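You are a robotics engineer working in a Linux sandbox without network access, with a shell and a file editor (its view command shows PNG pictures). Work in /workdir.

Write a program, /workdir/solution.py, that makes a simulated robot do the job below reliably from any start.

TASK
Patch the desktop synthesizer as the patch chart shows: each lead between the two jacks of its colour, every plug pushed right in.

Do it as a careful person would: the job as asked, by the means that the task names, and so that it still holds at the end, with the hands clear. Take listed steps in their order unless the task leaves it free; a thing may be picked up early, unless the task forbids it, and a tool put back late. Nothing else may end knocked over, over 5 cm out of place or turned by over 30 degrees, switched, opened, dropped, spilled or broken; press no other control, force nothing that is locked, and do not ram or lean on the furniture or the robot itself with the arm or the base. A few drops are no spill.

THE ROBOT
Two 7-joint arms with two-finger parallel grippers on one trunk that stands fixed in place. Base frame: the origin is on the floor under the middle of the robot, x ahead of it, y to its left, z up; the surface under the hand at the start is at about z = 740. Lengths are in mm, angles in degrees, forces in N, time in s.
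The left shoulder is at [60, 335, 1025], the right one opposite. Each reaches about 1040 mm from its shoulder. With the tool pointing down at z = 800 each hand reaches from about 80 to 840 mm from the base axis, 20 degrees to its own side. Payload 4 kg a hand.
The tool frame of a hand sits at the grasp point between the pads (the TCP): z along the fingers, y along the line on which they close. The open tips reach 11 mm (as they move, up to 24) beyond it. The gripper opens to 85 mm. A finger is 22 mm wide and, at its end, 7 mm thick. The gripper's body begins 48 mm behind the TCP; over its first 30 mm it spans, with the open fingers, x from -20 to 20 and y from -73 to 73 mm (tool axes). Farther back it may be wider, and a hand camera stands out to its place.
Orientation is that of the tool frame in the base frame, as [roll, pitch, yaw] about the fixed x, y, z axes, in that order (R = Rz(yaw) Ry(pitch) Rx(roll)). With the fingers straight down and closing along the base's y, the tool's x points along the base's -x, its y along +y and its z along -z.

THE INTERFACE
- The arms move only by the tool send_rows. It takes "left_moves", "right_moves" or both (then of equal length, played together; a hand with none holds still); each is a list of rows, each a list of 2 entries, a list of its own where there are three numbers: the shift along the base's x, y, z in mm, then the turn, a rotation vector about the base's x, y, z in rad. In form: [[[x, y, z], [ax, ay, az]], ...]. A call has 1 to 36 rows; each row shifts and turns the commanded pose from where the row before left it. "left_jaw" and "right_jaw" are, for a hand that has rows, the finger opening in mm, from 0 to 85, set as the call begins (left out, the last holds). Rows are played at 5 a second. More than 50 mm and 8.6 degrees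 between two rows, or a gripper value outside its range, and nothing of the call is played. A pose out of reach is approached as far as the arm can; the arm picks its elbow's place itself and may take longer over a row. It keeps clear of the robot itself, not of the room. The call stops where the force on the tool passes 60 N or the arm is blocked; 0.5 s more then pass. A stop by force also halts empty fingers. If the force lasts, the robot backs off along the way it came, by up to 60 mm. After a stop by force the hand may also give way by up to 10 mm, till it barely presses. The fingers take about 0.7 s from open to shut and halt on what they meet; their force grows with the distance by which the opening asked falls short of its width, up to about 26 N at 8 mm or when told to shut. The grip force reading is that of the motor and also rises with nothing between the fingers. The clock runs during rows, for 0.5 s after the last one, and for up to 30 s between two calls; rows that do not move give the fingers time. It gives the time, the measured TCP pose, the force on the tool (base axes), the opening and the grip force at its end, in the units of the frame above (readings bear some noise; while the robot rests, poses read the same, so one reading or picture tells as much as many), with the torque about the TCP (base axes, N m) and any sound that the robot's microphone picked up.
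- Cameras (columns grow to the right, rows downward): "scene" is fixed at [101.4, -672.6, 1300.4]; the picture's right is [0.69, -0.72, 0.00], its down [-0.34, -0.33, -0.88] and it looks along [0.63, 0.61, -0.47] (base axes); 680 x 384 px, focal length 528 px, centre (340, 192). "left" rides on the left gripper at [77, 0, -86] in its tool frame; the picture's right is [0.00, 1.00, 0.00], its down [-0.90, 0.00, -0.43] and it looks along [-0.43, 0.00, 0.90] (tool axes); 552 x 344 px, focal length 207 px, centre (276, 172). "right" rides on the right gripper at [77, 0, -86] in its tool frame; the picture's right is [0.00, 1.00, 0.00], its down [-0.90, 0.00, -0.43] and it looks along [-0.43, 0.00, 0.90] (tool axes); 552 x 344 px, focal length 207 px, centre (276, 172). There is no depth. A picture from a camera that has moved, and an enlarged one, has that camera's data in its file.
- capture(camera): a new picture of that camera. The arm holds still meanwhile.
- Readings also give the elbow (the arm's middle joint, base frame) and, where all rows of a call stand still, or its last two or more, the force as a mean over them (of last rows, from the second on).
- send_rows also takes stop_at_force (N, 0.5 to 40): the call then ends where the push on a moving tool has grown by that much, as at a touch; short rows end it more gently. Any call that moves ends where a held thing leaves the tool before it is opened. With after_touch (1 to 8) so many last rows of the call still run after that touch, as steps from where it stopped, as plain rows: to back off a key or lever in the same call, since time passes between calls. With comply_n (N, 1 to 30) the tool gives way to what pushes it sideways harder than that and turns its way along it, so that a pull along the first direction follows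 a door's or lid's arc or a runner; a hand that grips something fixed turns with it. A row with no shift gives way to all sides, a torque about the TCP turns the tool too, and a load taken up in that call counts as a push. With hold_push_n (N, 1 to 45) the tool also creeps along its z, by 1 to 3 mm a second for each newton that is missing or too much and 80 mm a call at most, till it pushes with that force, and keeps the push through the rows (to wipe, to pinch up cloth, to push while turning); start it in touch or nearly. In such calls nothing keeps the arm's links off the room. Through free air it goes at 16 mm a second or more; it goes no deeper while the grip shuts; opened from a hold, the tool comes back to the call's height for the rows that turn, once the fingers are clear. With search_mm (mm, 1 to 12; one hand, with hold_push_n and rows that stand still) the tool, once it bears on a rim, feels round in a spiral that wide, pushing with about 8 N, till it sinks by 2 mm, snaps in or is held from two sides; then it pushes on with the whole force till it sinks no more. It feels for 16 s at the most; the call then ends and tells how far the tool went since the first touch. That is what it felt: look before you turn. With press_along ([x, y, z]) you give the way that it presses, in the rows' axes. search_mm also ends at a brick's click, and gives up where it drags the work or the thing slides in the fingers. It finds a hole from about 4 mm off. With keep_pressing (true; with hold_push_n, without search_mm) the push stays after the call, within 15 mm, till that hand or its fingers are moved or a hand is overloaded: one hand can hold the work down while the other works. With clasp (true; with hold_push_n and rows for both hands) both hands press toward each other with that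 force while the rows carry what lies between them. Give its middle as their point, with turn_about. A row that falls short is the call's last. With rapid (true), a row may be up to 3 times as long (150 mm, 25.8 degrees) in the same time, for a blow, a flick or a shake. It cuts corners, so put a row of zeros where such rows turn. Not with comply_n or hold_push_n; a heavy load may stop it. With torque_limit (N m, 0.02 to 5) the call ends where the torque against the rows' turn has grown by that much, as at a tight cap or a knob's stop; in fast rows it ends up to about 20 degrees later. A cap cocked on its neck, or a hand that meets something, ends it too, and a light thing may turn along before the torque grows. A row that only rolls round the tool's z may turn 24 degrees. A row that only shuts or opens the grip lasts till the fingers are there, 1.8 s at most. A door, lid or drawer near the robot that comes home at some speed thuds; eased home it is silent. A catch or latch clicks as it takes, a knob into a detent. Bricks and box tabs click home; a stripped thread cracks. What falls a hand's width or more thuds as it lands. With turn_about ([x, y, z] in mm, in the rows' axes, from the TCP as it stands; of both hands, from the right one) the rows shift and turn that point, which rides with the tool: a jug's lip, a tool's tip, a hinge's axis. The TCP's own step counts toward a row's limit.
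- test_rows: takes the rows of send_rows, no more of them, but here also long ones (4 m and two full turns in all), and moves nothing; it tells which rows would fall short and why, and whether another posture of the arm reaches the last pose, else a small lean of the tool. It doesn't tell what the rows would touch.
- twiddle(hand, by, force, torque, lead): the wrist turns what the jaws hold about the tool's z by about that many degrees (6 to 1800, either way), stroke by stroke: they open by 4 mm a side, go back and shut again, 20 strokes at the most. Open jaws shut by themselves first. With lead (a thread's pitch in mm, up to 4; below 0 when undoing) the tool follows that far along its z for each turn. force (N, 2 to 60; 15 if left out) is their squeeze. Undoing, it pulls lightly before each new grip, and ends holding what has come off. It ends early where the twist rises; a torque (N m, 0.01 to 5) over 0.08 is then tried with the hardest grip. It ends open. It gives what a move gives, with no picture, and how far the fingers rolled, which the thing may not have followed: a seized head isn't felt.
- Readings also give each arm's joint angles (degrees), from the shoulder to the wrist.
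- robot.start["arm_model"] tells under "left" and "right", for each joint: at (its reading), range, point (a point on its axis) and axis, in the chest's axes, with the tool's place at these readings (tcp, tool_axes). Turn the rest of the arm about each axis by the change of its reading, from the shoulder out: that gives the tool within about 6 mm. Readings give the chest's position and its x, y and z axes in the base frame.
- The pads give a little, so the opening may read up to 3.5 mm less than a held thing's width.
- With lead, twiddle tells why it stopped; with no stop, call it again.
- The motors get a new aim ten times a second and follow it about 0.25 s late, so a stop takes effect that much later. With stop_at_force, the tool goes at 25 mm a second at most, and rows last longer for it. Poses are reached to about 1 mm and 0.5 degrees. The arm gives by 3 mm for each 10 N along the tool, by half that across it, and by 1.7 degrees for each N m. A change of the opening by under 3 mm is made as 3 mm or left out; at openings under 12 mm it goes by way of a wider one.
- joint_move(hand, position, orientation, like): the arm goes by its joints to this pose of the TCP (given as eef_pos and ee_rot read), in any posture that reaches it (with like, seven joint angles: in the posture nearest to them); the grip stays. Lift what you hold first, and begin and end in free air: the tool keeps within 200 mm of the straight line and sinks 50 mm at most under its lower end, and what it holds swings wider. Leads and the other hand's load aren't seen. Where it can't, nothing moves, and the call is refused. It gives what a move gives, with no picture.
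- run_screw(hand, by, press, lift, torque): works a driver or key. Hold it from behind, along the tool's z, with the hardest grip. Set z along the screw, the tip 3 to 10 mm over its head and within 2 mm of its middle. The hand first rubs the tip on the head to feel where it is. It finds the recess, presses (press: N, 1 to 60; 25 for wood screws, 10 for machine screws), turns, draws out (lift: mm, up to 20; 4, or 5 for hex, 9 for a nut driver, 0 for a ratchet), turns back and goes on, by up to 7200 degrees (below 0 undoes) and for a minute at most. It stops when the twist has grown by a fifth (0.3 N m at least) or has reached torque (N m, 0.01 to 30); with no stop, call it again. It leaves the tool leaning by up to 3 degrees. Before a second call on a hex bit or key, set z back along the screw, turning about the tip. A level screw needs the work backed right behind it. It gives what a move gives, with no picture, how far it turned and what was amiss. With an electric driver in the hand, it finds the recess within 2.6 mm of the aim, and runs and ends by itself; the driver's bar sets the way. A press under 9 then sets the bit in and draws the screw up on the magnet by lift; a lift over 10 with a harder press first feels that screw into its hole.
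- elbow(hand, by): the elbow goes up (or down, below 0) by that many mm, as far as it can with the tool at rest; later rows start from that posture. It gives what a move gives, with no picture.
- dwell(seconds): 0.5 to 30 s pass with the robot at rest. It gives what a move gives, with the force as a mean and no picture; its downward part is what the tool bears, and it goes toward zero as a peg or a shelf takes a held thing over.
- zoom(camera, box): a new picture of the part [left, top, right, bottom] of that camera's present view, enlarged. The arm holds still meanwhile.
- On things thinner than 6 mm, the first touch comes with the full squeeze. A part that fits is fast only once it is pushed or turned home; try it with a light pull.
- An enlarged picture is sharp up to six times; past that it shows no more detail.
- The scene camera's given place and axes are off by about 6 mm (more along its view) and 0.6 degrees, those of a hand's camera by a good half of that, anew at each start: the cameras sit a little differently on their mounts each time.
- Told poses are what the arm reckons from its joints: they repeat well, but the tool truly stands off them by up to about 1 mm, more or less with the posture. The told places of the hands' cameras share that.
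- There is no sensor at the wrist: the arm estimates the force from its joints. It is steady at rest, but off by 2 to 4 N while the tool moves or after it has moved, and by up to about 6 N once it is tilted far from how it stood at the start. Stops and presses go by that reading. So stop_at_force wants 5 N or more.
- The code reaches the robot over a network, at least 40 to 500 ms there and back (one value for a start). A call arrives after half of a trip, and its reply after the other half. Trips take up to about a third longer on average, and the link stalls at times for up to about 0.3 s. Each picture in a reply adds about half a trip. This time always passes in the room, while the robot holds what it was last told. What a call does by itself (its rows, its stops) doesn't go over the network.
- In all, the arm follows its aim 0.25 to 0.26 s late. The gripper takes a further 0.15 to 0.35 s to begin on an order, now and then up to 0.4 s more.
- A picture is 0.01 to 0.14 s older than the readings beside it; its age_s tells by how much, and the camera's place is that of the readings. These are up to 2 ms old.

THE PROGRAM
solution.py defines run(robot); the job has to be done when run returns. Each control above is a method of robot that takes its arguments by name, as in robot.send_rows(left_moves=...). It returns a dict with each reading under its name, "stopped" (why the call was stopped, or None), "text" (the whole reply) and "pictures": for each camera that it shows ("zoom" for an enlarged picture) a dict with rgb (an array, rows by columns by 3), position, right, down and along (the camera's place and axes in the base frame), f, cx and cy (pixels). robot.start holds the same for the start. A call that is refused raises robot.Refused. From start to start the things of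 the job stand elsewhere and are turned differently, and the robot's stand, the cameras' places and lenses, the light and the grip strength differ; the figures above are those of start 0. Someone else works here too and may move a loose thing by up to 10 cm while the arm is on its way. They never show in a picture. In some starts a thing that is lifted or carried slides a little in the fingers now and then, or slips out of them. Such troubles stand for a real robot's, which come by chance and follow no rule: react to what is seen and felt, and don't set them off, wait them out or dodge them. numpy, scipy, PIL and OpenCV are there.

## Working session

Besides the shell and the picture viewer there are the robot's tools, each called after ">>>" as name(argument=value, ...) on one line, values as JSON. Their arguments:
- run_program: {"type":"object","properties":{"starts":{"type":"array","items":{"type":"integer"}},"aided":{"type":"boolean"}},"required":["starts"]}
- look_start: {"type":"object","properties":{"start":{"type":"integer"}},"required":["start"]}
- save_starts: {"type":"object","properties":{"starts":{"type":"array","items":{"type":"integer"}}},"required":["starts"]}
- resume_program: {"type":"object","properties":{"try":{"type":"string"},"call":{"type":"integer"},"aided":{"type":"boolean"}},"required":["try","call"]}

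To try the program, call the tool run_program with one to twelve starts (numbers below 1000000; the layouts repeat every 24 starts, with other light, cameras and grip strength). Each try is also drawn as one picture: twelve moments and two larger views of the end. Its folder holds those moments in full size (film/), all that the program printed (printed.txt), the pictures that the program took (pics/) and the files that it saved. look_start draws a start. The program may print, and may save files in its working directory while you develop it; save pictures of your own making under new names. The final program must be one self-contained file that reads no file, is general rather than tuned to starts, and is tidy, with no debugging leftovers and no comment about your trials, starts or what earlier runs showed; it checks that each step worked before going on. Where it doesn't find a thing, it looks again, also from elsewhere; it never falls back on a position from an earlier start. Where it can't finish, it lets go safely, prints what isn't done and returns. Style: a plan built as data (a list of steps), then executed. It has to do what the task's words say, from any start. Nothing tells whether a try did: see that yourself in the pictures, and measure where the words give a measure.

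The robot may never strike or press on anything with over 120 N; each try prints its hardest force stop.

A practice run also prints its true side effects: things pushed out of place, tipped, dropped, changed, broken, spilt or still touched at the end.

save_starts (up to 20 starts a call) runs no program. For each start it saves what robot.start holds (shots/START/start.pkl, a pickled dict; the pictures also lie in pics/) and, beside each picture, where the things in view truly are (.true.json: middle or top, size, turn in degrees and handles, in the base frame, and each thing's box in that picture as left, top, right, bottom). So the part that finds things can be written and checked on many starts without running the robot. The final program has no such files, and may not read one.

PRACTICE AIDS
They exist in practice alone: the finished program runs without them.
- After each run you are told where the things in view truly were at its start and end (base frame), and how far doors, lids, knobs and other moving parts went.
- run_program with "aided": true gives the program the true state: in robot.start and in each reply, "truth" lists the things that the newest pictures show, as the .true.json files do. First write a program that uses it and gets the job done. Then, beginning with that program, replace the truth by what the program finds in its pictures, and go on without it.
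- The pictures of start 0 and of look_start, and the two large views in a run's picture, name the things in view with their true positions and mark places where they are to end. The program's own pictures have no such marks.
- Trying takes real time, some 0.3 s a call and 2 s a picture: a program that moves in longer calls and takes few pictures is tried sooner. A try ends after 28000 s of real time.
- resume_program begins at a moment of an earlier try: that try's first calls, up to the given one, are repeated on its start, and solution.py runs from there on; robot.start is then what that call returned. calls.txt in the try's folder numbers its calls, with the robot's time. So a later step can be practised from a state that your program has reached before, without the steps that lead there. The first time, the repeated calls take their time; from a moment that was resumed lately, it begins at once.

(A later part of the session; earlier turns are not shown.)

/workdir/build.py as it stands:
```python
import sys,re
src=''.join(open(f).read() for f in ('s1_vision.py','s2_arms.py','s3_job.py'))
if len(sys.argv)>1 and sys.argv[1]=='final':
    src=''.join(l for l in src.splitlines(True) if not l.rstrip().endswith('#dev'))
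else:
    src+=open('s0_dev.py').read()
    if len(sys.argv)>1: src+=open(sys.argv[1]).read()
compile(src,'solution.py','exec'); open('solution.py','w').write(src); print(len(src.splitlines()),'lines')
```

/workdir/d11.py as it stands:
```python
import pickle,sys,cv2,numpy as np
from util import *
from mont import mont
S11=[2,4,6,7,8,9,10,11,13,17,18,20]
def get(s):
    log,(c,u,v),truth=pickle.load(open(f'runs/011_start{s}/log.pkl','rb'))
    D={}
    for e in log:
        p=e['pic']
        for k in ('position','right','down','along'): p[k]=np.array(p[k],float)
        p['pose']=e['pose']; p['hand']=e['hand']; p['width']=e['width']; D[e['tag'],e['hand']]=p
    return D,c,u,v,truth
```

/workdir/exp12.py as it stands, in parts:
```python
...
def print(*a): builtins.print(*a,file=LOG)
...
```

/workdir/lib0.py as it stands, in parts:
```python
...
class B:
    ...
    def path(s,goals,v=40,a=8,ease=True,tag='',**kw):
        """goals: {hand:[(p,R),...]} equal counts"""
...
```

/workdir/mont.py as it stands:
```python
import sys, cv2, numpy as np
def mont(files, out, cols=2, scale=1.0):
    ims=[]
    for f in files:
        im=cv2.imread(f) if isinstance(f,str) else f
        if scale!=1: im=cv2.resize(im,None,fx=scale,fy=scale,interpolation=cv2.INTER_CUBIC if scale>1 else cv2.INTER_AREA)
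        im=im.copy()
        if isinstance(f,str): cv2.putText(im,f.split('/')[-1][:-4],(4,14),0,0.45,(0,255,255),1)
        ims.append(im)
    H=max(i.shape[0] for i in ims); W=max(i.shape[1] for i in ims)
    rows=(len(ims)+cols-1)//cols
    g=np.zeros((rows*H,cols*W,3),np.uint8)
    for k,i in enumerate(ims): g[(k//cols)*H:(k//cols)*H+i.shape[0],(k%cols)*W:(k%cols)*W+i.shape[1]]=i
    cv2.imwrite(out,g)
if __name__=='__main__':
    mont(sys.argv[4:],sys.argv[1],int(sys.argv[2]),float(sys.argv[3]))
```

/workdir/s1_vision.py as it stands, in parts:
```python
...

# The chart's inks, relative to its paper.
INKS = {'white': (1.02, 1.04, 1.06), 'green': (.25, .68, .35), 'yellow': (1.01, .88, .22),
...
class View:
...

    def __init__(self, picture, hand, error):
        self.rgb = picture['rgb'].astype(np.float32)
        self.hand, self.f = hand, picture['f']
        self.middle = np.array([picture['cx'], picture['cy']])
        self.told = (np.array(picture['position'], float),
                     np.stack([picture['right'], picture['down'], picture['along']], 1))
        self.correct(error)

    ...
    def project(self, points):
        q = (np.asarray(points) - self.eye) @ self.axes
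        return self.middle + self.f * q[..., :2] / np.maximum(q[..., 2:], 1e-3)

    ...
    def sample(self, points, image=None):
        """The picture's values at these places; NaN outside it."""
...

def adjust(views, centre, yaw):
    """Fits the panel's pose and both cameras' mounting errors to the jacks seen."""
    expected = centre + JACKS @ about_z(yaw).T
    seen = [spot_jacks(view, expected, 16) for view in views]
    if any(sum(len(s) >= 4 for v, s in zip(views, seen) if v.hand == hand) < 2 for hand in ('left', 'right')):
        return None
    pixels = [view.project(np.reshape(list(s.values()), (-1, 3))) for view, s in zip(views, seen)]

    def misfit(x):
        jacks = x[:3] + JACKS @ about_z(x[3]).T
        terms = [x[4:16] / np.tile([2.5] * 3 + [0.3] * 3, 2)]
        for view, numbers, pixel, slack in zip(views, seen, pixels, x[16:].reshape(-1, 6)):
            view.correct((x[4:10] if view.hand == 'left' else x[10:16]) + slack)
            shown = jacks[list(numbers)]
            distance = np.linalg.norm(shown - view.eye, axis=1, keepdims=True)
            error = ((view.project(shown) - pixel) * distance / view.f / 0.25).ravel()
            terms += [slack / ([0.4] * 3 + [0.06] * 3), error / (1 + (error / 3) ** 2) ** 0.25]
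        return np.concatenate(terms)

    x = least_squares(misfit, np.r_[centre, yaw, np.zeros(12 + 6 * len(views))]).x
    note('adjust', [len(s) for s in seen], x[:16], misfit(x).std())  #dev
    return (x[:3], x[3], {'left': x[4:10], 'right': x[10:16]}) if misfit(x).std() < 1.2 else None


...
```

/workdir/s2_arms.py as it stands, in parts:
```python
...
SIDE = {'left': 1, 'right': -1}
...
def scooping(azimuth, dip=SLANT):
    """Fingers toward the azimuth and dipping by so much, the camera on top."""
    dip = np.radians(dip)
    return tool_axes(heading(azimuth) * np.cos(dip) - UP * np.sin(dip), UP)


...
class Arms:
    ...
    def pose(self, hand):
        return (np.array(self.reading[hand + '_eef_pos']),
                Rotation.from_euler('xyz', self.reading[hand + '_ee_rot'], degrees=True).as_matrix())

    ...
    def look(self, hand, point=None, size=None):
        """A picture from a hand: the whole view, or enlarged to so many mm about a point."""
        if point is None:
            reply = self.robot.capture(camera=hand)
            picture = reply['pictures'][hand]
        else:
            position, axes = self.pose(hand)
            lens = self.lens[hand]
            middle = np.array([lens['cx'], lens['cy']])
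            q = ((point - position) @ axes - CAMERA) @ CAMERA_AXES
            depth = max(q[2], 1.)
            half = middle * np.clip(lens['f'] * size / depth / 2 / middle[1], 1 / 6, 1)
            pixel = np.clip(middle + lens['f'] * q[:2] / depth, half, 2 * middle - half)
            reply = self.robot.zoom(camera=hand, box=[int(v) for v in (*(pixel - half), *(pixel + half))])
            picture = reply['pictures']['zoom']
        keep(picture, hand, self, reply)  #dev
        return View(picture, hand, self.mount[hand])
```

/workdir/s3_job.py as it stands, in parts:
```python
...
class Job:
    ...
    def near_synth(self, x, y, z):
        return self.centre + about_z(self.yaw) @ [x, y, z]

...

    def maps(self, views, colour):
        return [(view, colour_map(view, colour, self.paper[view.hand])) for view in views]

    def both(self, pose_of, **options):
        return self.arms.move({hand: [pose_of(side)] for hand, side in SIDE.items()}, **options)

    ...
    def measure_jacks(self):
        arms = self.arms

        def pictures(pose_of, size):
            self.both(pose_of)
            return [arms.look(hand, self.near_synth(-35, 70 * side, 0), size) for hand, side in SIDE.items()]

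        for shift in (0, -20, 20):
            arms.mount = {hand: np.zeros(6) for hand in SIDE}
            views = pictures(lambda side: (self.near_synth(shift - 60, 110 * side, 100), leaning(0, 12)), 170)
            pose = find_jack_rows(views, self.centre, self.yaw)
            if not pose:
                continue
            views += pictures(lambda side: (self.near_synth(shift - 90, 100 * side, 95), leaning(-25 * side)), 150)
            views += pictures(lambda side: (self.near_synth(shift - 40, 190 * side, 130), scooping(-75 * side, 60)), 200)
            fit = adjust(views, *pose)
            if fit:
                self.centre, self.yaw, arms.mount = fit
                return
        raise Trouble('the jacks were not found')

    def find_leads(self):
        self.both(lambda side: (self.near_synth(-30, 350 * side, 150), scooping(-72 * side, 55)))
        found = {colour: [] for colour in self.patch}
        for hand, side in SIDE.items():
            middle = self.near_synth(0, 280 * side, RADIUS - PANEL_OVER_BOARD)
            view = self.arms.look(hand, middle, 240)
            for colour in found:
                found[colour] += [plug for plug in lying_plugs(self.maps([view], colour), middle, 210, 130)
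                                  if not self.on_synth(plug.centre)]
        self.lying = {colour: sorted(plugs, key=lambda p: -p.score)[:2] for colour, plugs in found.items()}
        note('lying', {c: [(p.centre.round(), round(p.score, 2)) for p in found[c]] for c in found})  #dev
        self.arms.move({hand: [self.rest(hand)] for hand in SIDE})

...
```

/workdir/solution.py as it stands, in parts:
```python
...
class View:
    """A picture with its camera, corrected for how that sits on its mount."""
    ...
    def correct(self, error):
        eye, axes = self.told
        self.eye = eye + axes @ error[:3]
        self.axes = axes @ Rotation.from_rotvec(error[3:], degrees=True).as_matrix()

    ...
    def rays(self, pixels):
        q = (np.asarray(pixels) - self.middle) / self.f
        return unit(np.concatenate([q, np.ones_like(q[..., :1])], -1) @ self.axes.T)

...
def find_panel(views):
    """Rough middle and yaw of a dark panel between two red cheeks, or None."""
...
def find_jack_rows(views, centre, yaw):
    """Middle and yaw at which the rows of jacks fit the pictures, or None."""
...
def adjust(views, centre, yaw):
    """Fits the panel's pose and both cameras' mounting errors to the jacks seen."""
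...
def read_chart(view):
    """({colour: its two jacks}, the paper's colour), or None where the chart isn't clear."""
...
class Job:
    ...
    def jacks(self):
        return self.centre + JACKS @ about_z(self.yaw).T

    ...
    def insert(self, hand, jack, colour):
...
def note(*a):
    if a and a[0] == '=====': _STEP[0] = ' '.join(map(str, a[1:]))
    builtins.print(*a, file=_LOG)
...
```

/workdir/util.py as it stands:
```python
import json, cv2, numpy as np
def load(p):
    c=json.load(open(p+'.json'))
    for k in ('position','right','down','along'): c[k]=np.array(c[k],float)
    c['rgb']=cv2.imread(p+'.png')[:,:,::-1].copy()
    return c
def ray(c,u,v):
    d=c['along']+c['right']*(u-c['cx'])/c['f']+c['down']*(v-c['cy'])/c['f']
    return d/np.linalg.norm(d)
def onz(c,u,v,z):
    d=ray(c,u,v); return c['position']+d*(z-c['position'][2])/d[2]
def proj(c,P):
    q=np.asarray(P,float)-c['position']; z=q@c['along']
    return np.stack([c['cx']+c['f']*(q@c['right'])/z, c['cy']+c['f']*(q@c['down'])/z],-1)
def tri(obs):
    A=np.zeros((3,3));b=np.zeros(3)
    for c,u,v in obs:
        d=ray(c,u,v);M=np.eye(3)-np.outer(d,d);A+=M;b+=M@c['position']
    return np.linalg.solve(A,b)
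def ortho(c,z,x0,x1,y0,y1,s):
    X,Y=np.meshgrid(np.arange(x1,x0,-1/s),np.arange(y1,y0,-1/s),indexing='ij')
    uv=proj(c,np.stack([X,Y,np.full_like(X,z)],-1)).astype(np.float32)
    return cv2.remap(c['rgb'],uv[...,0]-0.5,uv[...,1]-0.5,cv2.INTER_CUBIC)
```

```bash
cd /workdir && cat > t7.py <<'E'
import os; os.chdir('/workdir/v'); import sys; sys.path.insert(0,'/workdir')
import solution as S
os.chdir('/workdir')
from d11 import *
np.set_printoptions(precision=2,suppress=True,linewidth=200)
def tips(V):
    g=cv2.GaussianBlur(V.rgb[...,0],(0,0),0.7); out=[]
    wood=np.percentile(g[100:160],80); m=(g<0.55*wood); m[:95]=0
    for side in (-1,1):
        c=int(V.middle[0]); mm=m.copy()
        if side<0: mm[:,c:]=0
        else: mm[:,:c]=0
        mm=cv2.morphologyEx(mm.astype(np.uint8),cv2.MORPH_OPEN,np.ones((9,9)))
        n,lab,st,_=cv2.connectedComponentsWithStats(mm); k=1+st[1:,4].argmax(); top=st[k,1]
        xs=np.nonzero(lab[top+3]==k)[0]; out.append(((xs.min()+xs.max()+1)/2,top))
    return np.array(out)
R=[]
for s in S11:
    D,c,u,v,_=get(s); V={k:S.View(p,k[1],np.zeros(6)) for k,p in D.items()}; H=('left','right')
    p=S.find_panel([V['over',h] for h in H]); p=S.find_jack_rows([V['p1',h] for h in H],*p)
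    f=S.adjust([V[t,h] for t in ('p1','p2','p3') for h in H],*p)
    for h in H:
        row=[]
        for t in ('f85','f26'):
            w=V[t,h]; w.correct(f[2][h]); p,Rm=D[t,h]['pose']; r=w.rays(tips(w))@Rm; e=(w.eye-p)@Rm
            Q=e+r*((11-e[0])/r[:,:1])
            row+=[Q[:,1].mean(),(Q[1,1]-Q[0,1]-D[t,h]['width']),Q[:,2].mean()]
        print(s,h,round(f[0][2]-800,1),np.array(row),D['f85',h]['width'],D['f26',h]['width'],D['over',h]['f'])
E
python3 t7.py
```

```text
2 left 0.5 [-15.09 -21.72   3.26  -0.13   7.08  20.77] 85.1 25.9 207.4
2 right 0.5 [ 16.74 -27.61   2.37   0.26   6.33  17.65] 85.1 25.9 207.4
4 left 0.4 [-13.72 -21.25   2.33   0.04   7.01  21.41] 85.1 26.0 207.4
4 right 0.4 [ 15.86 -26.57   4.45   0.24   5.96  18.48] 85.1 25.6 207.4
6 left 1.7 [-15.85 -23.17   2.92  -0.2    7.09  21.04] 85.2 25.9 207.4
6 right 1.7 [ 15.54 -24.92   1.35   0.3    6.61  18.13] 85.2 26.4 207.4
7 left -1.0 [-14.85 -26.61   3.21   0.92   6.04  19.39] 85.2 26.0 207.4
7 right -1.0 [ 15.02 -25.77   2.36   0.12   5.67  19.83] 85.2 26.0 207.4
8 left 0.1 [-15.45 -24.77  -0.18  -0.84   5.53  18.04] 85.3 26.0 207.4
8 right 0.1 [ 12.46 -20.25   4.2   -0.5    6.62  20.02] 85.3 26.0 207.4
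9 left 1.5 [-14.46 -21.17   1.02  -0.91   6.35  18.25] 85.1 26.4 207.4
9 right 1.5 [ 14.52 -23.22   1.29   0.16   6.6   18.9 ] 85.1 26.0 207.4
10 left 0.8 [-14.64 -24.35   2.99   0.31   6.81  20.11] 85.1 25.6 207.4
10 right 0.8 [ 14.9  -23.57   4.34   0.48   6.24  18.74] 85.1 25.6 207.4
11 left -0.8 [-11.43 -19.13   3.04  -0.2    5.65  18.74] 85.2 26.0 207.4
11 right -0.8 [ 14.91 -25.62   0.52  -0.39   6.18  20.09] 85.2 26.0 207.4
13 left 3.2 [-14.5  -23.43   1.29  -0.02   6.72  17.06] 85.1 26.4 207.4
13 right 3.2 [ 13.29 -22.26  -0.35  -0.77   6.78  16.79] 85.1 26.0 207.4
17 left -0.1 [-13.4  -23.58   0.86   0.8    6.5   19.  ] 85.1 26.2 207.4
17 right -0.1 [ 13.12 -20.55   4.24   0.43   6.5   20.15] 85.1 25.6 207.4
18 left 1.3 [-14.93 -25.32   1.27   0.22   6.    17.13] 85.2 26.4 207.4
18 right 1.3 [ 13.58 -22.98   2.86  -0.15   6.35  18.69] 85.2 26.4 207.4
20 left -1.6 [-11.45 -17.74   4.67   0.02   6.23  19.76] 85.1 26.2 207.4
20 right -1.6 [ 0.16  5.21  8.63  0.49  6.64 22.16] 85.1 26.2 207.4
```

```bash
cd /workdir && python3 - <<'E'
s=open('s1_vision.py').read()
s=s.replace('''def adjust(views, centre, yaw):
    """Fits the panel's pose and both cameras' mounting errors to the jacks seen."""
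''','''def spot_fingertips(view):
    """Outer corners of the open fingertips against a light ground: [(true place, pixel)]."""
    position, axes = view.tool
    found = []
    for side in (1, -1):
        corner = OPEN_FINGERTIP * [1, side, 1]
        y, z = np.mgrid[-15:15:0.15, -15:15:0.15]
        points = position + (corner + np.stack([0 * y, side * y, z], -1)) @ axes.T
        light = np.nan_to_num(view.sample(points).max(-1))
        light = np.minimum(light / max(np.percentile(light, 75), 1), 0.8)
        beyond = np.roll(cv2.blur(light, (7, 27)), 16, 0)
        beside = np.roll(cv2.blur(light, (27, 7)), 16, 1)
        steps = np.roll(beyond, -4, 1) - np.roll(beyond, 3, 1), np.roll(beside, -4, 0) - np.roll(beside, 3, 0)
        dark = np.roll(cv2.blur(light, (27, 27)), (14, 14), (0, 1))
        clear = np.roll(cv2.blur(light, (27, 27)), (-14, -14), (0, 1))
        score = np.where((np.minimum(*steps) > 0.15) & (np.maximum(abs(y), abs(z)) < 10), sum(steps) + clear - dark, 0)
        if score.max() > 0.8:
            found.append((position + axes @ corner, view.project(points[np.unravel_index(score.argmax(), y.shape)])))
    return found


def adjust(views, finger_views, centre, yaw):
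    """Fits the panel's pose and both cameras' mounting errors to the jacks and fingertips seen."""
''')
s=s.replace('''    def misfit(x):
        jacks''','''    tips = [(view, place, pixel) for view in finger_views for place, pixel in spot_fingertips(view)]

    def off(view, places, pixel):
        distance = np.linalg.norm(places - view.eye, axis=-1, keepdims=True)
        error = ((view.project(places) - pixel) * distance / view.f / 0.25).ravel()
        return error / (1 + (error / 3) ** 2) ** 0.25

    def misfit(x):
        mount = {'left': x[4:10], 'right': x[10:16]}
        jacks''').replace("for view, s in zip(views, seen)]\n\n    tips","for view, s in zip(views, seen)]\n    tips")
a=s.index("            view.correct((x[4:10]"); b=s.index("        return np.concatenate(terms)")
s=s[:a]+'''            view.correct(mount[view.hand] + slack)
            terms += [slack / ([0.4] * 3 + [0.06] * 3), off(view, jacks[list(numbers)], pixel)]
        for view, place, pixel in tips:
            view.correct(mount[view.hand])
            terms.append(off(view, place, pixel))
'''+s[b:]
s=s.replace("note('adjust', [len(s) for s in seen],","note('adjust', [len(s) for s in seen], len(tips), misfit(x)[-8:],")
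s=s.replace("def __init__(self, picture, hand, error):","def __init__(self, picture, hand, tool, error):").replace("self.hand, self.f = hand, picture['f']","self.hand, self.tool, self.f = hand, tool, picture['f']")
s=s.replace("# The chart's inks","# The outer corner of an open fingertip on the camera's side, in the tool's axes.\nOPEN_FINGERTIP = np.array([11., 49., 7.])\n\n# The chart's inks")
open('s1_vision.py','w').write(s)
s=open('s2_arms.py').read()
s=s.replace("View(picture, hand, self.mount[hand])","View(picture, hand, self.pose(hand), self.mount[hand])")
open('s2_arms.py','w').write(s)
E
python3 build.py; cat > t7.py <<'E'
import os; os.chdir('/workdir/v'); import sys; sys.path.insert(0,'/workdir')
import solution as S
os.chdir('/workdir')
from d11 import *
np.set_printoptions(precision=2,suppress=True,linewidth=200)
A=[];B=[];ims=[]
for s in S11:
    D,c,u,v,_=get(s); V={k:S.View(p,k[1],p['pose'],np.zeros(6)) for k,p in D.items()}; H=('left','right')
    p=S.find_panel([V['over',h] for h in H]); p=S.find_jack_rows([V['p1',h] for h in H],*p)
    f=S.adjust([V[t,h] for t in ('p1','p2','p3') for h in H],[],*p)
    for h in H:
        w=V['f85',h]; T=S.spot_fingertips(w); im=w.rgb[:,:,::-1].astype(np.uint8).copy()
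        for _,px in T: cv2.circle(im,(int(px[0]),int(px[1])),2,(0,0,255),-1)
        ims.append(im[100:220])
        if len(T)<2: print(s,h,len(T)); continue
        for L,m in ((A,np.zeros(6)),(B,f[2][h])):
            w.correct(m); p_,Rm=w.tool; r=w.rays([t[1] for t in T])@Rm; e=(w.eye-p_)@Rm; Q=e+r*((11-e[0])/r[:,:1])
            L.append([Q[:,1].mean(),(Q[0,1]-Q[1,1])/2,Q[:,2].mean()])
    for h in H: V['f85',h].correct(np.zeros(6))
    for k in V: V[k].correct(np.zeros(6))
    g=S.adjust([V[t,h] for t in ('p1','p2','p3') for h in H],[V['f85',h] for h in H],*p); print(s,f[0]-c,g[0]-c)
for L in (A,B): print(np.mean(L,0),np.std(L,0))
mont(ims[:12],'v/a.png',3)
E
python3 t7.py; tail -n 4 v/log.txt
```

```text
811 lines
2 [-0.94  0.23 46.53] [-0.69  0.36 45.9 ]
4 [-0.26  0.26 46.35] [-0.08  0.25 46.94]
6 [-0.77 -0.15 47.68] [-0.18  0.02 46.53]
7 [ 1.57  0.85 44.99] [ 1.26  0.52 45.68]
8 [ 0.61 -1.19 46.14] [ 0.43 -0.8  45.76]
9 [-0.57  0.02 47.49] [-0.09  0.19 46.03]
10 [-0.13  0.52 46.85] [ 0.13  0.07 46.75]
11 [ 0.95 -0.58 45.21] [ 0.53 -0.53 45.3 ]
13 [-2.13 -0.36 49.17] [-1.13 -0.26 46.75]
17 [ 0.1   0.39 45.86] [-0.04 -0.06 45.81]
18 right 0
18 [-0.72 -0.23 47.31] [-0.4  -0.4  46.11]
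20 [ 0.78  0.52 44.38] [ 0.33  0.36 45.21]
[-0.62 49.39  6.55] [2.65 1.72 3.27]
[-0.06 48.98  6.45] [0.63 0.58 1.44]
adjust [13, 13, 14, 12, 12, 11] 0 [ 0.03  0.07 -0.89 -0.12  0.15 -0.56 -0.37  0.66] [691.28  90.27 801.31   1.42  -0.71   1.25  -0.62  -0.2   -0.     0.14  -1.46  -4.84   4.49   0.29  -0.15   0.04] 0.41479458323333573
adjust [13, 13, 14, 12, 12, 11] 2 [ 0.23 -0.45 -0.3   0.7  -0.89 -1.32  0.15 -0.07] [691.6   90.1  800.11   1.45  -1.14   0.08   0.58  -0.28   0.02   0.12  -1.58  -5.34   5.49   0.26  -0.13   0.02] 0.4799812095638614
adjust [13, 13, 13, 14, 12, 11] 0 [ 0.22 -0.19 -0.54 -0.45 -0.04 -0.01 -0.76 -0.25] [690.78  21.52 798.38   2.66  -2.43  -0.06   2.14   0.03   0.08   0.06   3.74  -0.24   2.67   0.06   0.16  -0.05] 0.32961552447596165
adjust [13, 13, 13, 14, 12, 11] 4 [ 0.08 -0.55  0.11 -0.46  1.06  0.02 -1.53  0.79] [690.33  21.36 799.21   2.68  -2.45  -0.37   1.36  -0.03   0.1    0.05   3.52   0.3    1.45   0.06   0.15  -0.07] 0.4098681428841308
```

View /workdir/v/a.png

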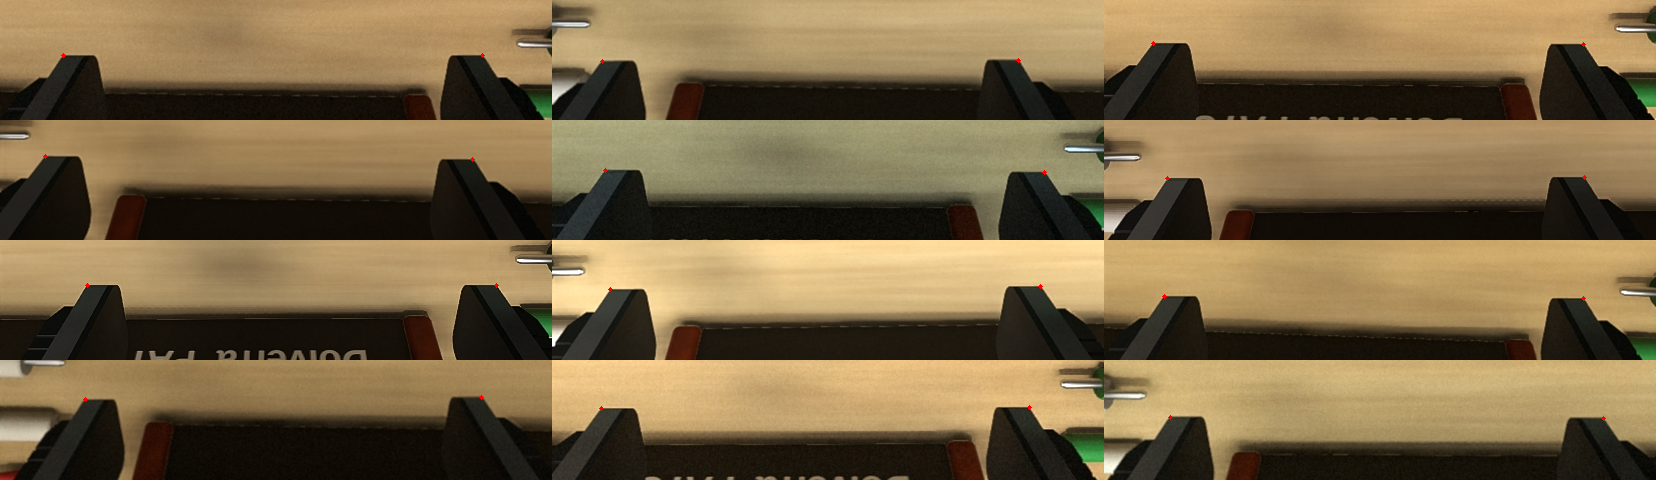

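```bash
cd /workdir && python3 - <<'E'
s=open('s1_vision.py').read()
s=s.replace("np.array([11., 49., 7.])","np.array([11., 49., 6.8])").replace("np.mgrid[-15:15:0.15, -15:15:0.15]","np.mgrid[-18:18:0.15, -18:18:0.15]").replace("abs(z)) < 10)","abs(z)) < 13)")
open('s1_vision.py','w').write(s)
s=open('s3_job.py').read()
s=s.replace("            fit = adjust(views, *pose)\n","""            self.both(self.over_leads)
            fingers = [arms.look(hand, arms.pose(hand)[0] + 8 * arms.pose(hand)[1][:, 0], 80) for hand in SIDE]
            fit = adjust(views, fingers, *pose)
""")
s=s.replace("        self.both(lambda side: (self.near_synth(-30, 350 * side, 150), scooping(-72 * side, 55)))\n","        self.both(self.over_leads)\n")
s=s.replace("    def maps(self","    def over_leads(self, side):\n        return self.near_synth(-20, 345 * side, 130), scooping(-72 * side, 55)\n\n    def maps(self")
open('s3_job.py','w').write(s)
E
python3 build.py
```

```text
816 lines
```

>>> run_program(starts=[0,8,10,27,42,61], aided=true)

```text
start 0: the program ran to its end; ended at 16 s after 15 calls; force stops 0; side effects: none; picture: runs/013_start0/film.png
truly, at the start (base frame, mm): red synth lead middle [660.0, -328.0, 756.0]; red patch plug middle [640.0, -220.0, 760.0], turned -178.0 degrees; red patch plug middle [678.0, -220.0, 760.0], turned 0.0 degrees; blue synth lead middle [730.0, 365.0, 756.0]; blue patch plug middle [712.0, 256.0, 760.0], turned 178.0 degrees; blue patch plug middle [750.0, 257.0, 760.0], turned 2.0 degrees; yellow synth lead middle [812.0, -327.0, 756.0]; yellow patch plug middle [792.0, -219.0, 760.0], turned -178.0 degrees; yellow patch plug middle [830.0, -219.0, 760.0], turned 0.0 degrees; green synth lead middle [578.0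, 363.0, 756.0]; green patch plug middle [560.0, 255.0, 760.0], turned 178.0 degrees; green patch plug middle [598.0, 255.0, 760.0], turned 3.0 degrees; orange synth lead middle [806.0, 365.0, 756.0]; orange patch plug middle [788.0, 257.0, 760.0], turned 179.0 degrees; orange patch plug middle [826.0, 257.0, 760.0], turned 3.0 degrees; purple synth lead middle [736.0, -328.0, 756.0]
truly, at the end (base frame, mm): red synth lead middle [660.0, -328.0, 756.0]; red patch plug middle [640.0, -220.0, 760.0], turned -178.0 degrees; red patch plug middle [678.0, -220.0, 760.0], turned 0.0 degrees; blue synth lead middle [730.0, 365.0, 756.0]; blue patch plug middle [712.0, 256.0, 760.0], turned 178.0 degrees; blue patch plug middle [750.0, 257.0, 760.0], turned 2.0 degrees; yellow synth lead middle [812.0, -327.0, 756.0]; yellow patch plug middle [792.0, -219.0, 760.0], turned -178.0 degrees; yellow patch plug middle [830.0, -219.0, 760.0], turned 0.0 degrees; green synth lead middle [578.0, 363.0, 756.0]; green patch plug middle [560.0, 255.0, 760.0], turned 178.0 degrees; green patch plug middle [598.0, 255.0, 760.0], turned 3.0 degrees; orange synth lead middle [806.0, 365.0, 756.0]; orange patch plug middle [788.0, 257.0, 760.0], turned 179.0 degrees; orange patch plug middle [826.0, 257.0, 760.0], turned 3.0 degrees; purple synth lead middle [736.0, -328.0, 756.0]
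Not done: the chart could not be read
 real 25

start 8: the program ran to its end; ended at 25 s after 16 calls; force stops 0; side effects: none; picture: runs/013_start8/film.png
truly, at the start (base frame, mm): red synth lead middle [648.0, -126.0, 756.0]; red patch plug middle [634.0, -17.0, 760.0], turned 179.0 degrees; red patch plug middle [672.0, -18.0, 760.0], turned -3.0 degrees; blue synth lead middle [755.0, 563.0, 756.0]; blue patch plug middle [731.0, 455.0, 760.0], turned 175.0 degrees; blue patch plug middle [769.0, 454.0, 760.0], turned -1.0 degrees; yellow synth lead middle [800.0, -132.0, 756.0]; yellow patch plug middle [786.0, -24.0, 760.0], turned 179.0 degrees; yellow patch plug middle [824.0, -25.0, 760.0], turned -3.0 degrees; green synth lead middle [603.0, 569.0, 756.0]; green patch plug middle [579.0, 462.0, 760.0], turned 175.0 degrees; green patch plug middle [617.0, 460.0, 760.0], turned 0.0 degrees; orange synth lead middle [831.0, 559.0, 756.0]; orange patch plug middle [807.0, 452.0, 760.0], turned 176.0 degrees; orange patch plug middle [845.0, 450.0, 760.0], turned -1.0 degrees; purple synth lead middle [724.0, -129.0, 756.0]
truly, at the end (base frame, mm): red synth lead middle [648.0, -126.0, 756.0]; red patch plug middle [634.0, -17.0, 760.0], turned 179.0 degrees; red patch plug middle [672.0, -18.0, 760.0], turned -3.0 degrees; blue synth lead middle [755.0, 563.0, 756.0]; blue patch plug middle [731.0, 455.0, 760.0], turned 175.0 degrees; blue patch plug middle [769.0, 454.0, 760.0], turned -1.0 degrees; yellow synth lead middle [800.0, -132.0, 756.0]; yellow patch plug middle [786.0, -24.0, 760.0], turned 179.0 degrees; yellow patch plug middle [824.0, -25.0, 760.0], turned -3.0 degrees; green synth lead middle [603.0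, 569.0, 756.0]; green patch plug middle [579.0, 462.0, 760.0], turned 175.0 degrees; green patch plug middle [617.0, 460.0, 760.0], turned 0.0 degrees; orange synth lead middle [831.0, 559.0, 756.0]; orange patch plug middle [807.0, 452.0, 760.0], turned 176.0 degrees; orange patch plug middle [845.0, 450.0, 760.0], turned -1.0 degrees; purple synth lead middle [724.0, -129.0, 756.0]
Not done: the chart could not be read
 real 30

start 10: the program ran to its end; ended at 17 s after 15 calls; force stops 0; side effects: none; picture: runs/013_start10/film.png
truly, at the start (base frame, mm): red synth lead middle [658.0, -226.0, 756.0]; red patch plug middle [638.0, -118.0, 760.0], turned -178.0 degrees; red patch plug middle [676.0, -118.0, 760.0], turned 0.0 degrees; blue synth lead middle [726.0, 467.0, 756.0]; blue patch plug middle [709.0, 359.0, 760.0], turned 178.0 degrees; blue patch plug middle [747.0, 359.0, 760.0], turned 2.0 degrees; yellow synth lead middle [810.0, -224.0, 756.0]; yellow patch plug middle [790.0, -116.0, 760.0], turned -178.0 degrees; yellow patch plug middle [828.0, -116.0, 760.0], turned 0.0 degrees; green synth lead middle [574.0, 465.0, 756.0]; green patch plug middle [557.0, 357.0, 760.0], turned 178.0 degrees; green patch plug middle [595.0, 357.0, 760.0], turned 3.0 degrees; orange synth lead middle [802.0, 468.0, 756.0]; orange patch plug middle [785.0, 360.0, 760.0], turned 179.0 degrees; orange patch plug middle [823.0, 360.0, 760.0], turned 3.0 degrees; purple synth lead middle [734.0, -225.0, 756.0]
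truly, at the end (base frame, mm): red synth lead middle [658.0, -226.0, 756.0]; red patch plug middle [638.0, -118.0, 760.0], turned -178.0 degrees; red patch plug middle [676.0, -118.0, 760.0], turned 0.0 degrees; blue synth lead middle [726.0, 467.0, 756.0]; blue patch plug middle [709.0, 359.0, 760.0], turned 178.0 degrees; blue patch plug middle [747.0, 359.0, 760.0], turned 2.0 degrees; yellow synth lead middle [810.0, -224.0, 756.0]; yellow patch plug middle [790.0, -116.0, 760.0], turned -178.0 degrees; yellow patch plug middle [828.0, -116.0, 760.0], turned 0.0 degrees; green synth lead middle [574.0, 465.0, 756.0]; green patch plug middle [557.0, 357.0, 760.0], turned 178.0 degrees; green patch plug middle [595.0, 357.0, 760.0], turned 3.0 degrees; orange synth lead middle [802.0, 468.0, 756.0]; orange patch plug middle [785.0, 360.0, 760.0], turned 179.0 degrees; orange patch plug middle [823.0, 360.0, 760.0], turned 3.0 degrees; purple synth lead middle [734.0, -225.0, 756.0]
Not done: the chart could not be read
 real 24

start 27: the program ran to its end; ended at 17 s after 15 calls; force stops 0; side effects: none; picture: runs/013_start27/film.png
truly, at the start (base frame, mm): red synth lead middle [644.0, -259.0, 756.0]; red patch plug middle [626.0, -150.0, 760.0], turned -179.0 degrees; red patch plug middle [664.0, -150.0, 760.0], turned -1.0 degrees; blue synth lead middle [724.0, 434.0, 756.0]; blue patch plug middle [705.0, 325.0, 760.0], turned 177.0 degrees; blue patch plug middle [742.0, 325.0, 760.0], turned 1.0 degrees; yellow synth lead middle [796.0, -259.0, 756.0]; yellow patch plug middle [778.0, -151.0, 760.0], turned -179.0 degrees; yellow patch plug middle [816.0, -151.0, 760.0], turned -1.0 degrees; green synth lead middle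 [572.0, 434.0, 756.0]; green patch plug middle [553.0, 326.0, 760.0], turned 177.0 degrees; green patch plug middle [590.0, 326.0, 760.0], turned 2.0 degrees; orange synth lead middle [800.0, 433.0, 756.0]; orange patch plug middle [781.0, 325.0, 760.0], turned 178.0 degrees; orange patch plug middle [818.0, 325.0, 760.0], turned 2.0 degrees; purple synth lead middle [720.0, -259.0, 756.0]
truly, at the end (base frame, mm): red synth lead middle [644.0, -259.0, 756.0]; red patch plug middle [626.0, -150.0, 760.0], turned -179.0 degrees; red patch plug middle [664.0, -150.0, 760.0], turned -1.0 degrees; blue synth lead middle [724.0, 434.0, 756.0]; blue patch plug middle [705.0, 325.0, 760.0], turned 177.0 degrees; blue patch plug middle [742.0, 325.0, 760.0], turned 1.0 degrees; yellow synth lead middle [796.0, -259.0, 756.0]; yellow patch plug middle [778.0, -151.0, 760.0], turned -179.0 degrees; yellow patch plug middle [816.0, -151.0, 760.0], turned -1.0 degrees; green synth lead middle [572.0, 434.0, 756.0]; green patch plug middle [553.0, 326.0, 760.0], turned 177.0 degrees; green patch plug middle [590.0, 326.0, 760.0], turned 2.0 degrees; orange synth lead middle [800.0, 433.0, 756.0]; orange patch plug middle [781.0, 325.0, 760.0], turned 178.0 degrees; orange patch plug middle [818.0, 325.0, 760.0], turned 2.0 degrees; purple synth lead middle [720.0, -259.0, 756.0]
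Not done: the chart could not be read
 real 22

start 42: the program ran to its end; ended at 16 s after 15 calls; force stops 0; side effects: none; picture: runs/013_start42/film.png
truly, at the start (base frame, mm): red synth lead middle [664.0, -257.0, 756.0]; red patch plug middle [642.0, -149.0, 760.0], turned -177.0 degrees; red patch plug middle [680.0, -148.0, 760.0], turned 1.0 degrees; blue synth lead middle [720.0, 438.0, 756.0]; blue patch plug middle [704.0, 329.0, 760.0], turned 179.0 degrees; blue patch plug middle [742.0, 330.0, 760.0], turned 3.0 degrees; yellow synth lead middle [816.0, -253.0, 756.0]; green synth lead middle [568.0, 433.0, 756.0]; green patch plug middle [552.0, 324.0, 760.0], turned 179.0 degrees; green patch plug middle [590.0, 326.0, 760.0], turned 4.0 degrees; orange synth lead middle [796.0, 440.0, 756.0]; orange patch plug middle [780.0, 331.0, 760.0], turned -180.0 degrees; orange patch plug middle [818.0, 332.0, 760.0], turned 4.0 degrees; purple synth lead middle [740.0, -255.0, 756.0]; purple patch plug middle [718.0, -147.0, 760.0], turned -177.0 degrees; white synth lead middle [588.0, -259.0, 756.0]
truly, at the end (base frame, mm): red synth lead middle [664.0, -257.0, 756.0]; red patch plug middle [642.0, -149.0, 760.0], turned -177.0 degrees; red patch plug middle [680.0, -148.0, 760.0], turned 1.0 degrees; blue synth lead middle [720.0, 438.0, 756.0]; blue patch plug middle [704.0, 329.0, 760.0], turned 179.0 degrees; blue patch plug middle [742.0, 330.0, 760.0], turned 3.0 degrees; yellow synth lead middle [816.0, -253.0, 756.0]; yellow patch plug middle [794.0, -145.0, 760.0], turned -177.0 degrees; yellow patch plug middle [832.0, -144.0, 760.0], turned 1.0 degrees; green synth lead middle [568.0, 433.0, 756.0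]; green patch plug middle [552.0, 324.0, 760.0], turned 179.0 degrees; green patch plug middle [590.0, 326.0, 760.0], turned 4.0 degrees; orange synth lead middle [796.0, 440.0, 756.0]; orange patch plug middle [780.0, 331.0, 760.0], turned -180.0 degrees; orange patch plug middle [818.0, 332.0, 760.0], turned 4.0 degrees; purple synth lead middle [740.0, -255.0, 756.0]
Not done: the chart could not be read
 real 20

start 61: the program ran to its end; ended at 13 s after 15 calls; force stops 0; side effects: none; picture: runs/013_start61/film.png
truly, at the start (base frame, mm): red synth lead middle [663.0, -334.0, 756.0]; red patch plug middle [642.0, -226.0, 760.0], turned -178.0 degrees; red patch plug middle [680.0, -226.0, 760.0], turned 0.0 degrees; blue synth lead middle [727.0, 360.0, 756.0]; blue patch plug middle [710.0, 251.0, 760.0], turned 179.0 degrees; blue patch plug middle [748.0, 252.0, 760.0], turned 2.0 degrees; yellow synth lead middle [815.0, -332.0, 756.0]; yellow patch plug middle [794.0, -224.0, 760.0], turned -178.0 degrees; yellow patch plug middle [832.0, -223.0, 760.0], turned 0.0 degrees; green synth lead middle [575.0, 357.0, 756.0]; green patch plug middle [558.0, 249.0, 760.0], turned 178.0 degrees; green patch plug middle [596.0, 249.0, 760.0], turned 3.0 degrees; orange synth lead middle [803.0, 361.0, 756.0]; orange patch plug middle [786.0, 252.0, 760.0], turned 179.0 degrees; orange patch plug middle [824.0, 253.0, 760.0], turned 3.0 degrees; purple synth lead middle [739.0, -333.0, 756.0]
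truly, at the end (base frame, mm): red synth lead middle [663.0, -334.0, 756.0]; red patch plug middle [642.0, -226.0, 760.0], turned -178.0 degrees; red patch plug middle [680.0, -226.0, 760.0], turned 0.0 degrees; blue synth lead middle [727.0, 360.0, 756.0]; blue patch plug middle [710.0, 251.0, 760.0], turned 179.0 degrees; blue patch plug middle [748.0, 252.0, 760.0], turned 2.0 degrees; yellow synth lead middle [815.0, -332.0, 756.0]; yellow patch plug middle [794.0, -224.0, 760.0], turned -178.0 degrees; yellow patch plug middle [832.0, -223.0, 760.0], turned 0.0 degrees; green synth lead middle [575.0, 357.0, 756.0]; green patch plug middle [558.0, 249.0, 760.0], turned 178.0 degrees; green patch plug middle [596.0, 249.0, 760.0], turned 3.0 degrees; orange synth lead middle [803.0, 361.0, 756.0]; orange patch plug middle [786.0, 252.0, 760.0], turned 179.0 degrees; orange patch plug middle [824.0, 253.0, 760.0], turned 3.0 degrees; purple synth lead middle [739.0, -333.0, 756.0]
Not done: the chart could not be read
 real 21
```

```bash
cd /workdir && cat > dv.py <<'E'
import os,sys,pickle,cv2,numpy as np
_d=os.getcwd(); os.chdir('/workdir/v'); sys.path.insert(0,'/workdir')
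import solution as S
os.chdir(_d)
from mont import mont
def views(run):
    out=[]
    with open(f'/workdir/runs/{run}/views.pkl','rb') as f:
        while True:
            try: e=pickle.load(f)
            except EOFError: break
            pic=dict(e['pic'],rgb=cv2.imdecode(e['png'],1))
            v=S.View(pic,e['hand'],e['poses'][e['hand']],e['mount']); v.e=e; v.n=len(out); out.append(v)
    return out
def bgr(v,gain=1.0):
    im=np.clip(v.rgb[:,:,::-1]*gain,0,255).astype(np.uint8).copy(); cv2.putText(im,f"{v.n} {v.hand} {v.e['step']}",(4,14),0,0.5,(0,255,255),1); return im
def papers(V):
    return {v.hand:r[1] for v in V[2:8] for r in [S.read_chart(v)] if r}
if __name__=='__main__':
    run,cols,scale=sys.argv[1],int(sys.argv[2]),float(sys.argv[3]); V=views(run)
    idx=[k for a in sys.argv[4:] for k in (range(*map(int,a.split(':'))) if ':' in a else [int(a)]) if k<len(V)]
    mont([bgr(V[k]) for k in idx],'/workdir/v/a.png',cols,scale)
E
python3 dv.py 013_start0 3 0.8 2:8; cut -c1-200 runs/013_start8/log.txt | head -30
```

```text
  unwind t 9.2 l [499.7, 330.2, 1080.0] [-179.9, 15.1, -179.8] F [-1.2, -0.7, -0.1] w 85.3 q [-56, 38, -98, 93, 48, 82, 137]
   t 11.4 l [559.9, 259.2, 1020.1] [179.9, 14.8, 179.7] F [-0.5, 0.4, -0.6] w 85.3 q [-36, 43, -84, 90, 54, 76, 129]
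   t 11.4 r [559.7, -139.7, 1019.6] [-179.9, 14.8, -180.0] F [-0.1, -1.5, -0.7] w 85.3 q [6, 25, -28, 84, 22, 62, 141]
  pic 0 left real 11
  pic 1 right real 12
   t 16.1 l [639.2, 352.1, 1120.1] [180.0, 34.9, 170.1] F [-1.3, 0.4, -0.3] w 85.3 q [-54, 45, -97, 86, 62, 67, 150]
   t 16.1 r [620.6, 91.6, 1120.5] [179.9, 35.2, -169.8] F [0.6, -1.0, -1.2] w 85.3 q [34, 36, -25, 56, 40, 66, 131]
  pic 2 left real 17
  pic 3 right real 18
chart [] {}
   t 18.3 l [656.2, 318.7, 1089.5] [-179.8, 35.2, 170.3] F [-1.9, -1.0, 1.8] w 85.3 q [-48, 46, -92, 88, 66, 63, 144]
   t 18.3 r [642.9, 120.3, 1092.2] [180.0, 35.1, -170.3] F [0.2, -1.7, 0.9] w 85.3 q [37, 42, -23, 50, 41, 66, 130]
  pic 4 left real 21
  pic 5 right real 22
chart [] {}
   t 21.1 l [621.5, 392.2, 1150.5] [179.9, 35.1, 169.6] F [-2.9, -1.9, 1.3] w 85.3 q [-61, 45, -102, 83, 59, 71, 157]
   t 21.1 r [597.8, 52.3, 1148.5] [-180.0, 35.1, -170.2] F [0.2, -1.6, -0.6] w 85.3 q [30, 29, -26, 62, 38, 66, 132]
  pic 6 left real 25
  pic 7 right real 26
chart [] {}
   t 24.5 l [618.9, 342.9, 1000.0] [179.9, 15.2, 180.0] F [0.0, -1.0, 0.6] w 85.3 q [-40, 50, -82, 82, 59, 77, 140]
   t 24.5 r [601.5, 103.0, 999.5] [-179.9, 15.0, -179.6] F [-0.4, -1.5, 0.6] w 85.3 q [35, 51, -25, 40, 31, 82, 128]
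  pic 8 left real 29
  pic 9 right real 30
```

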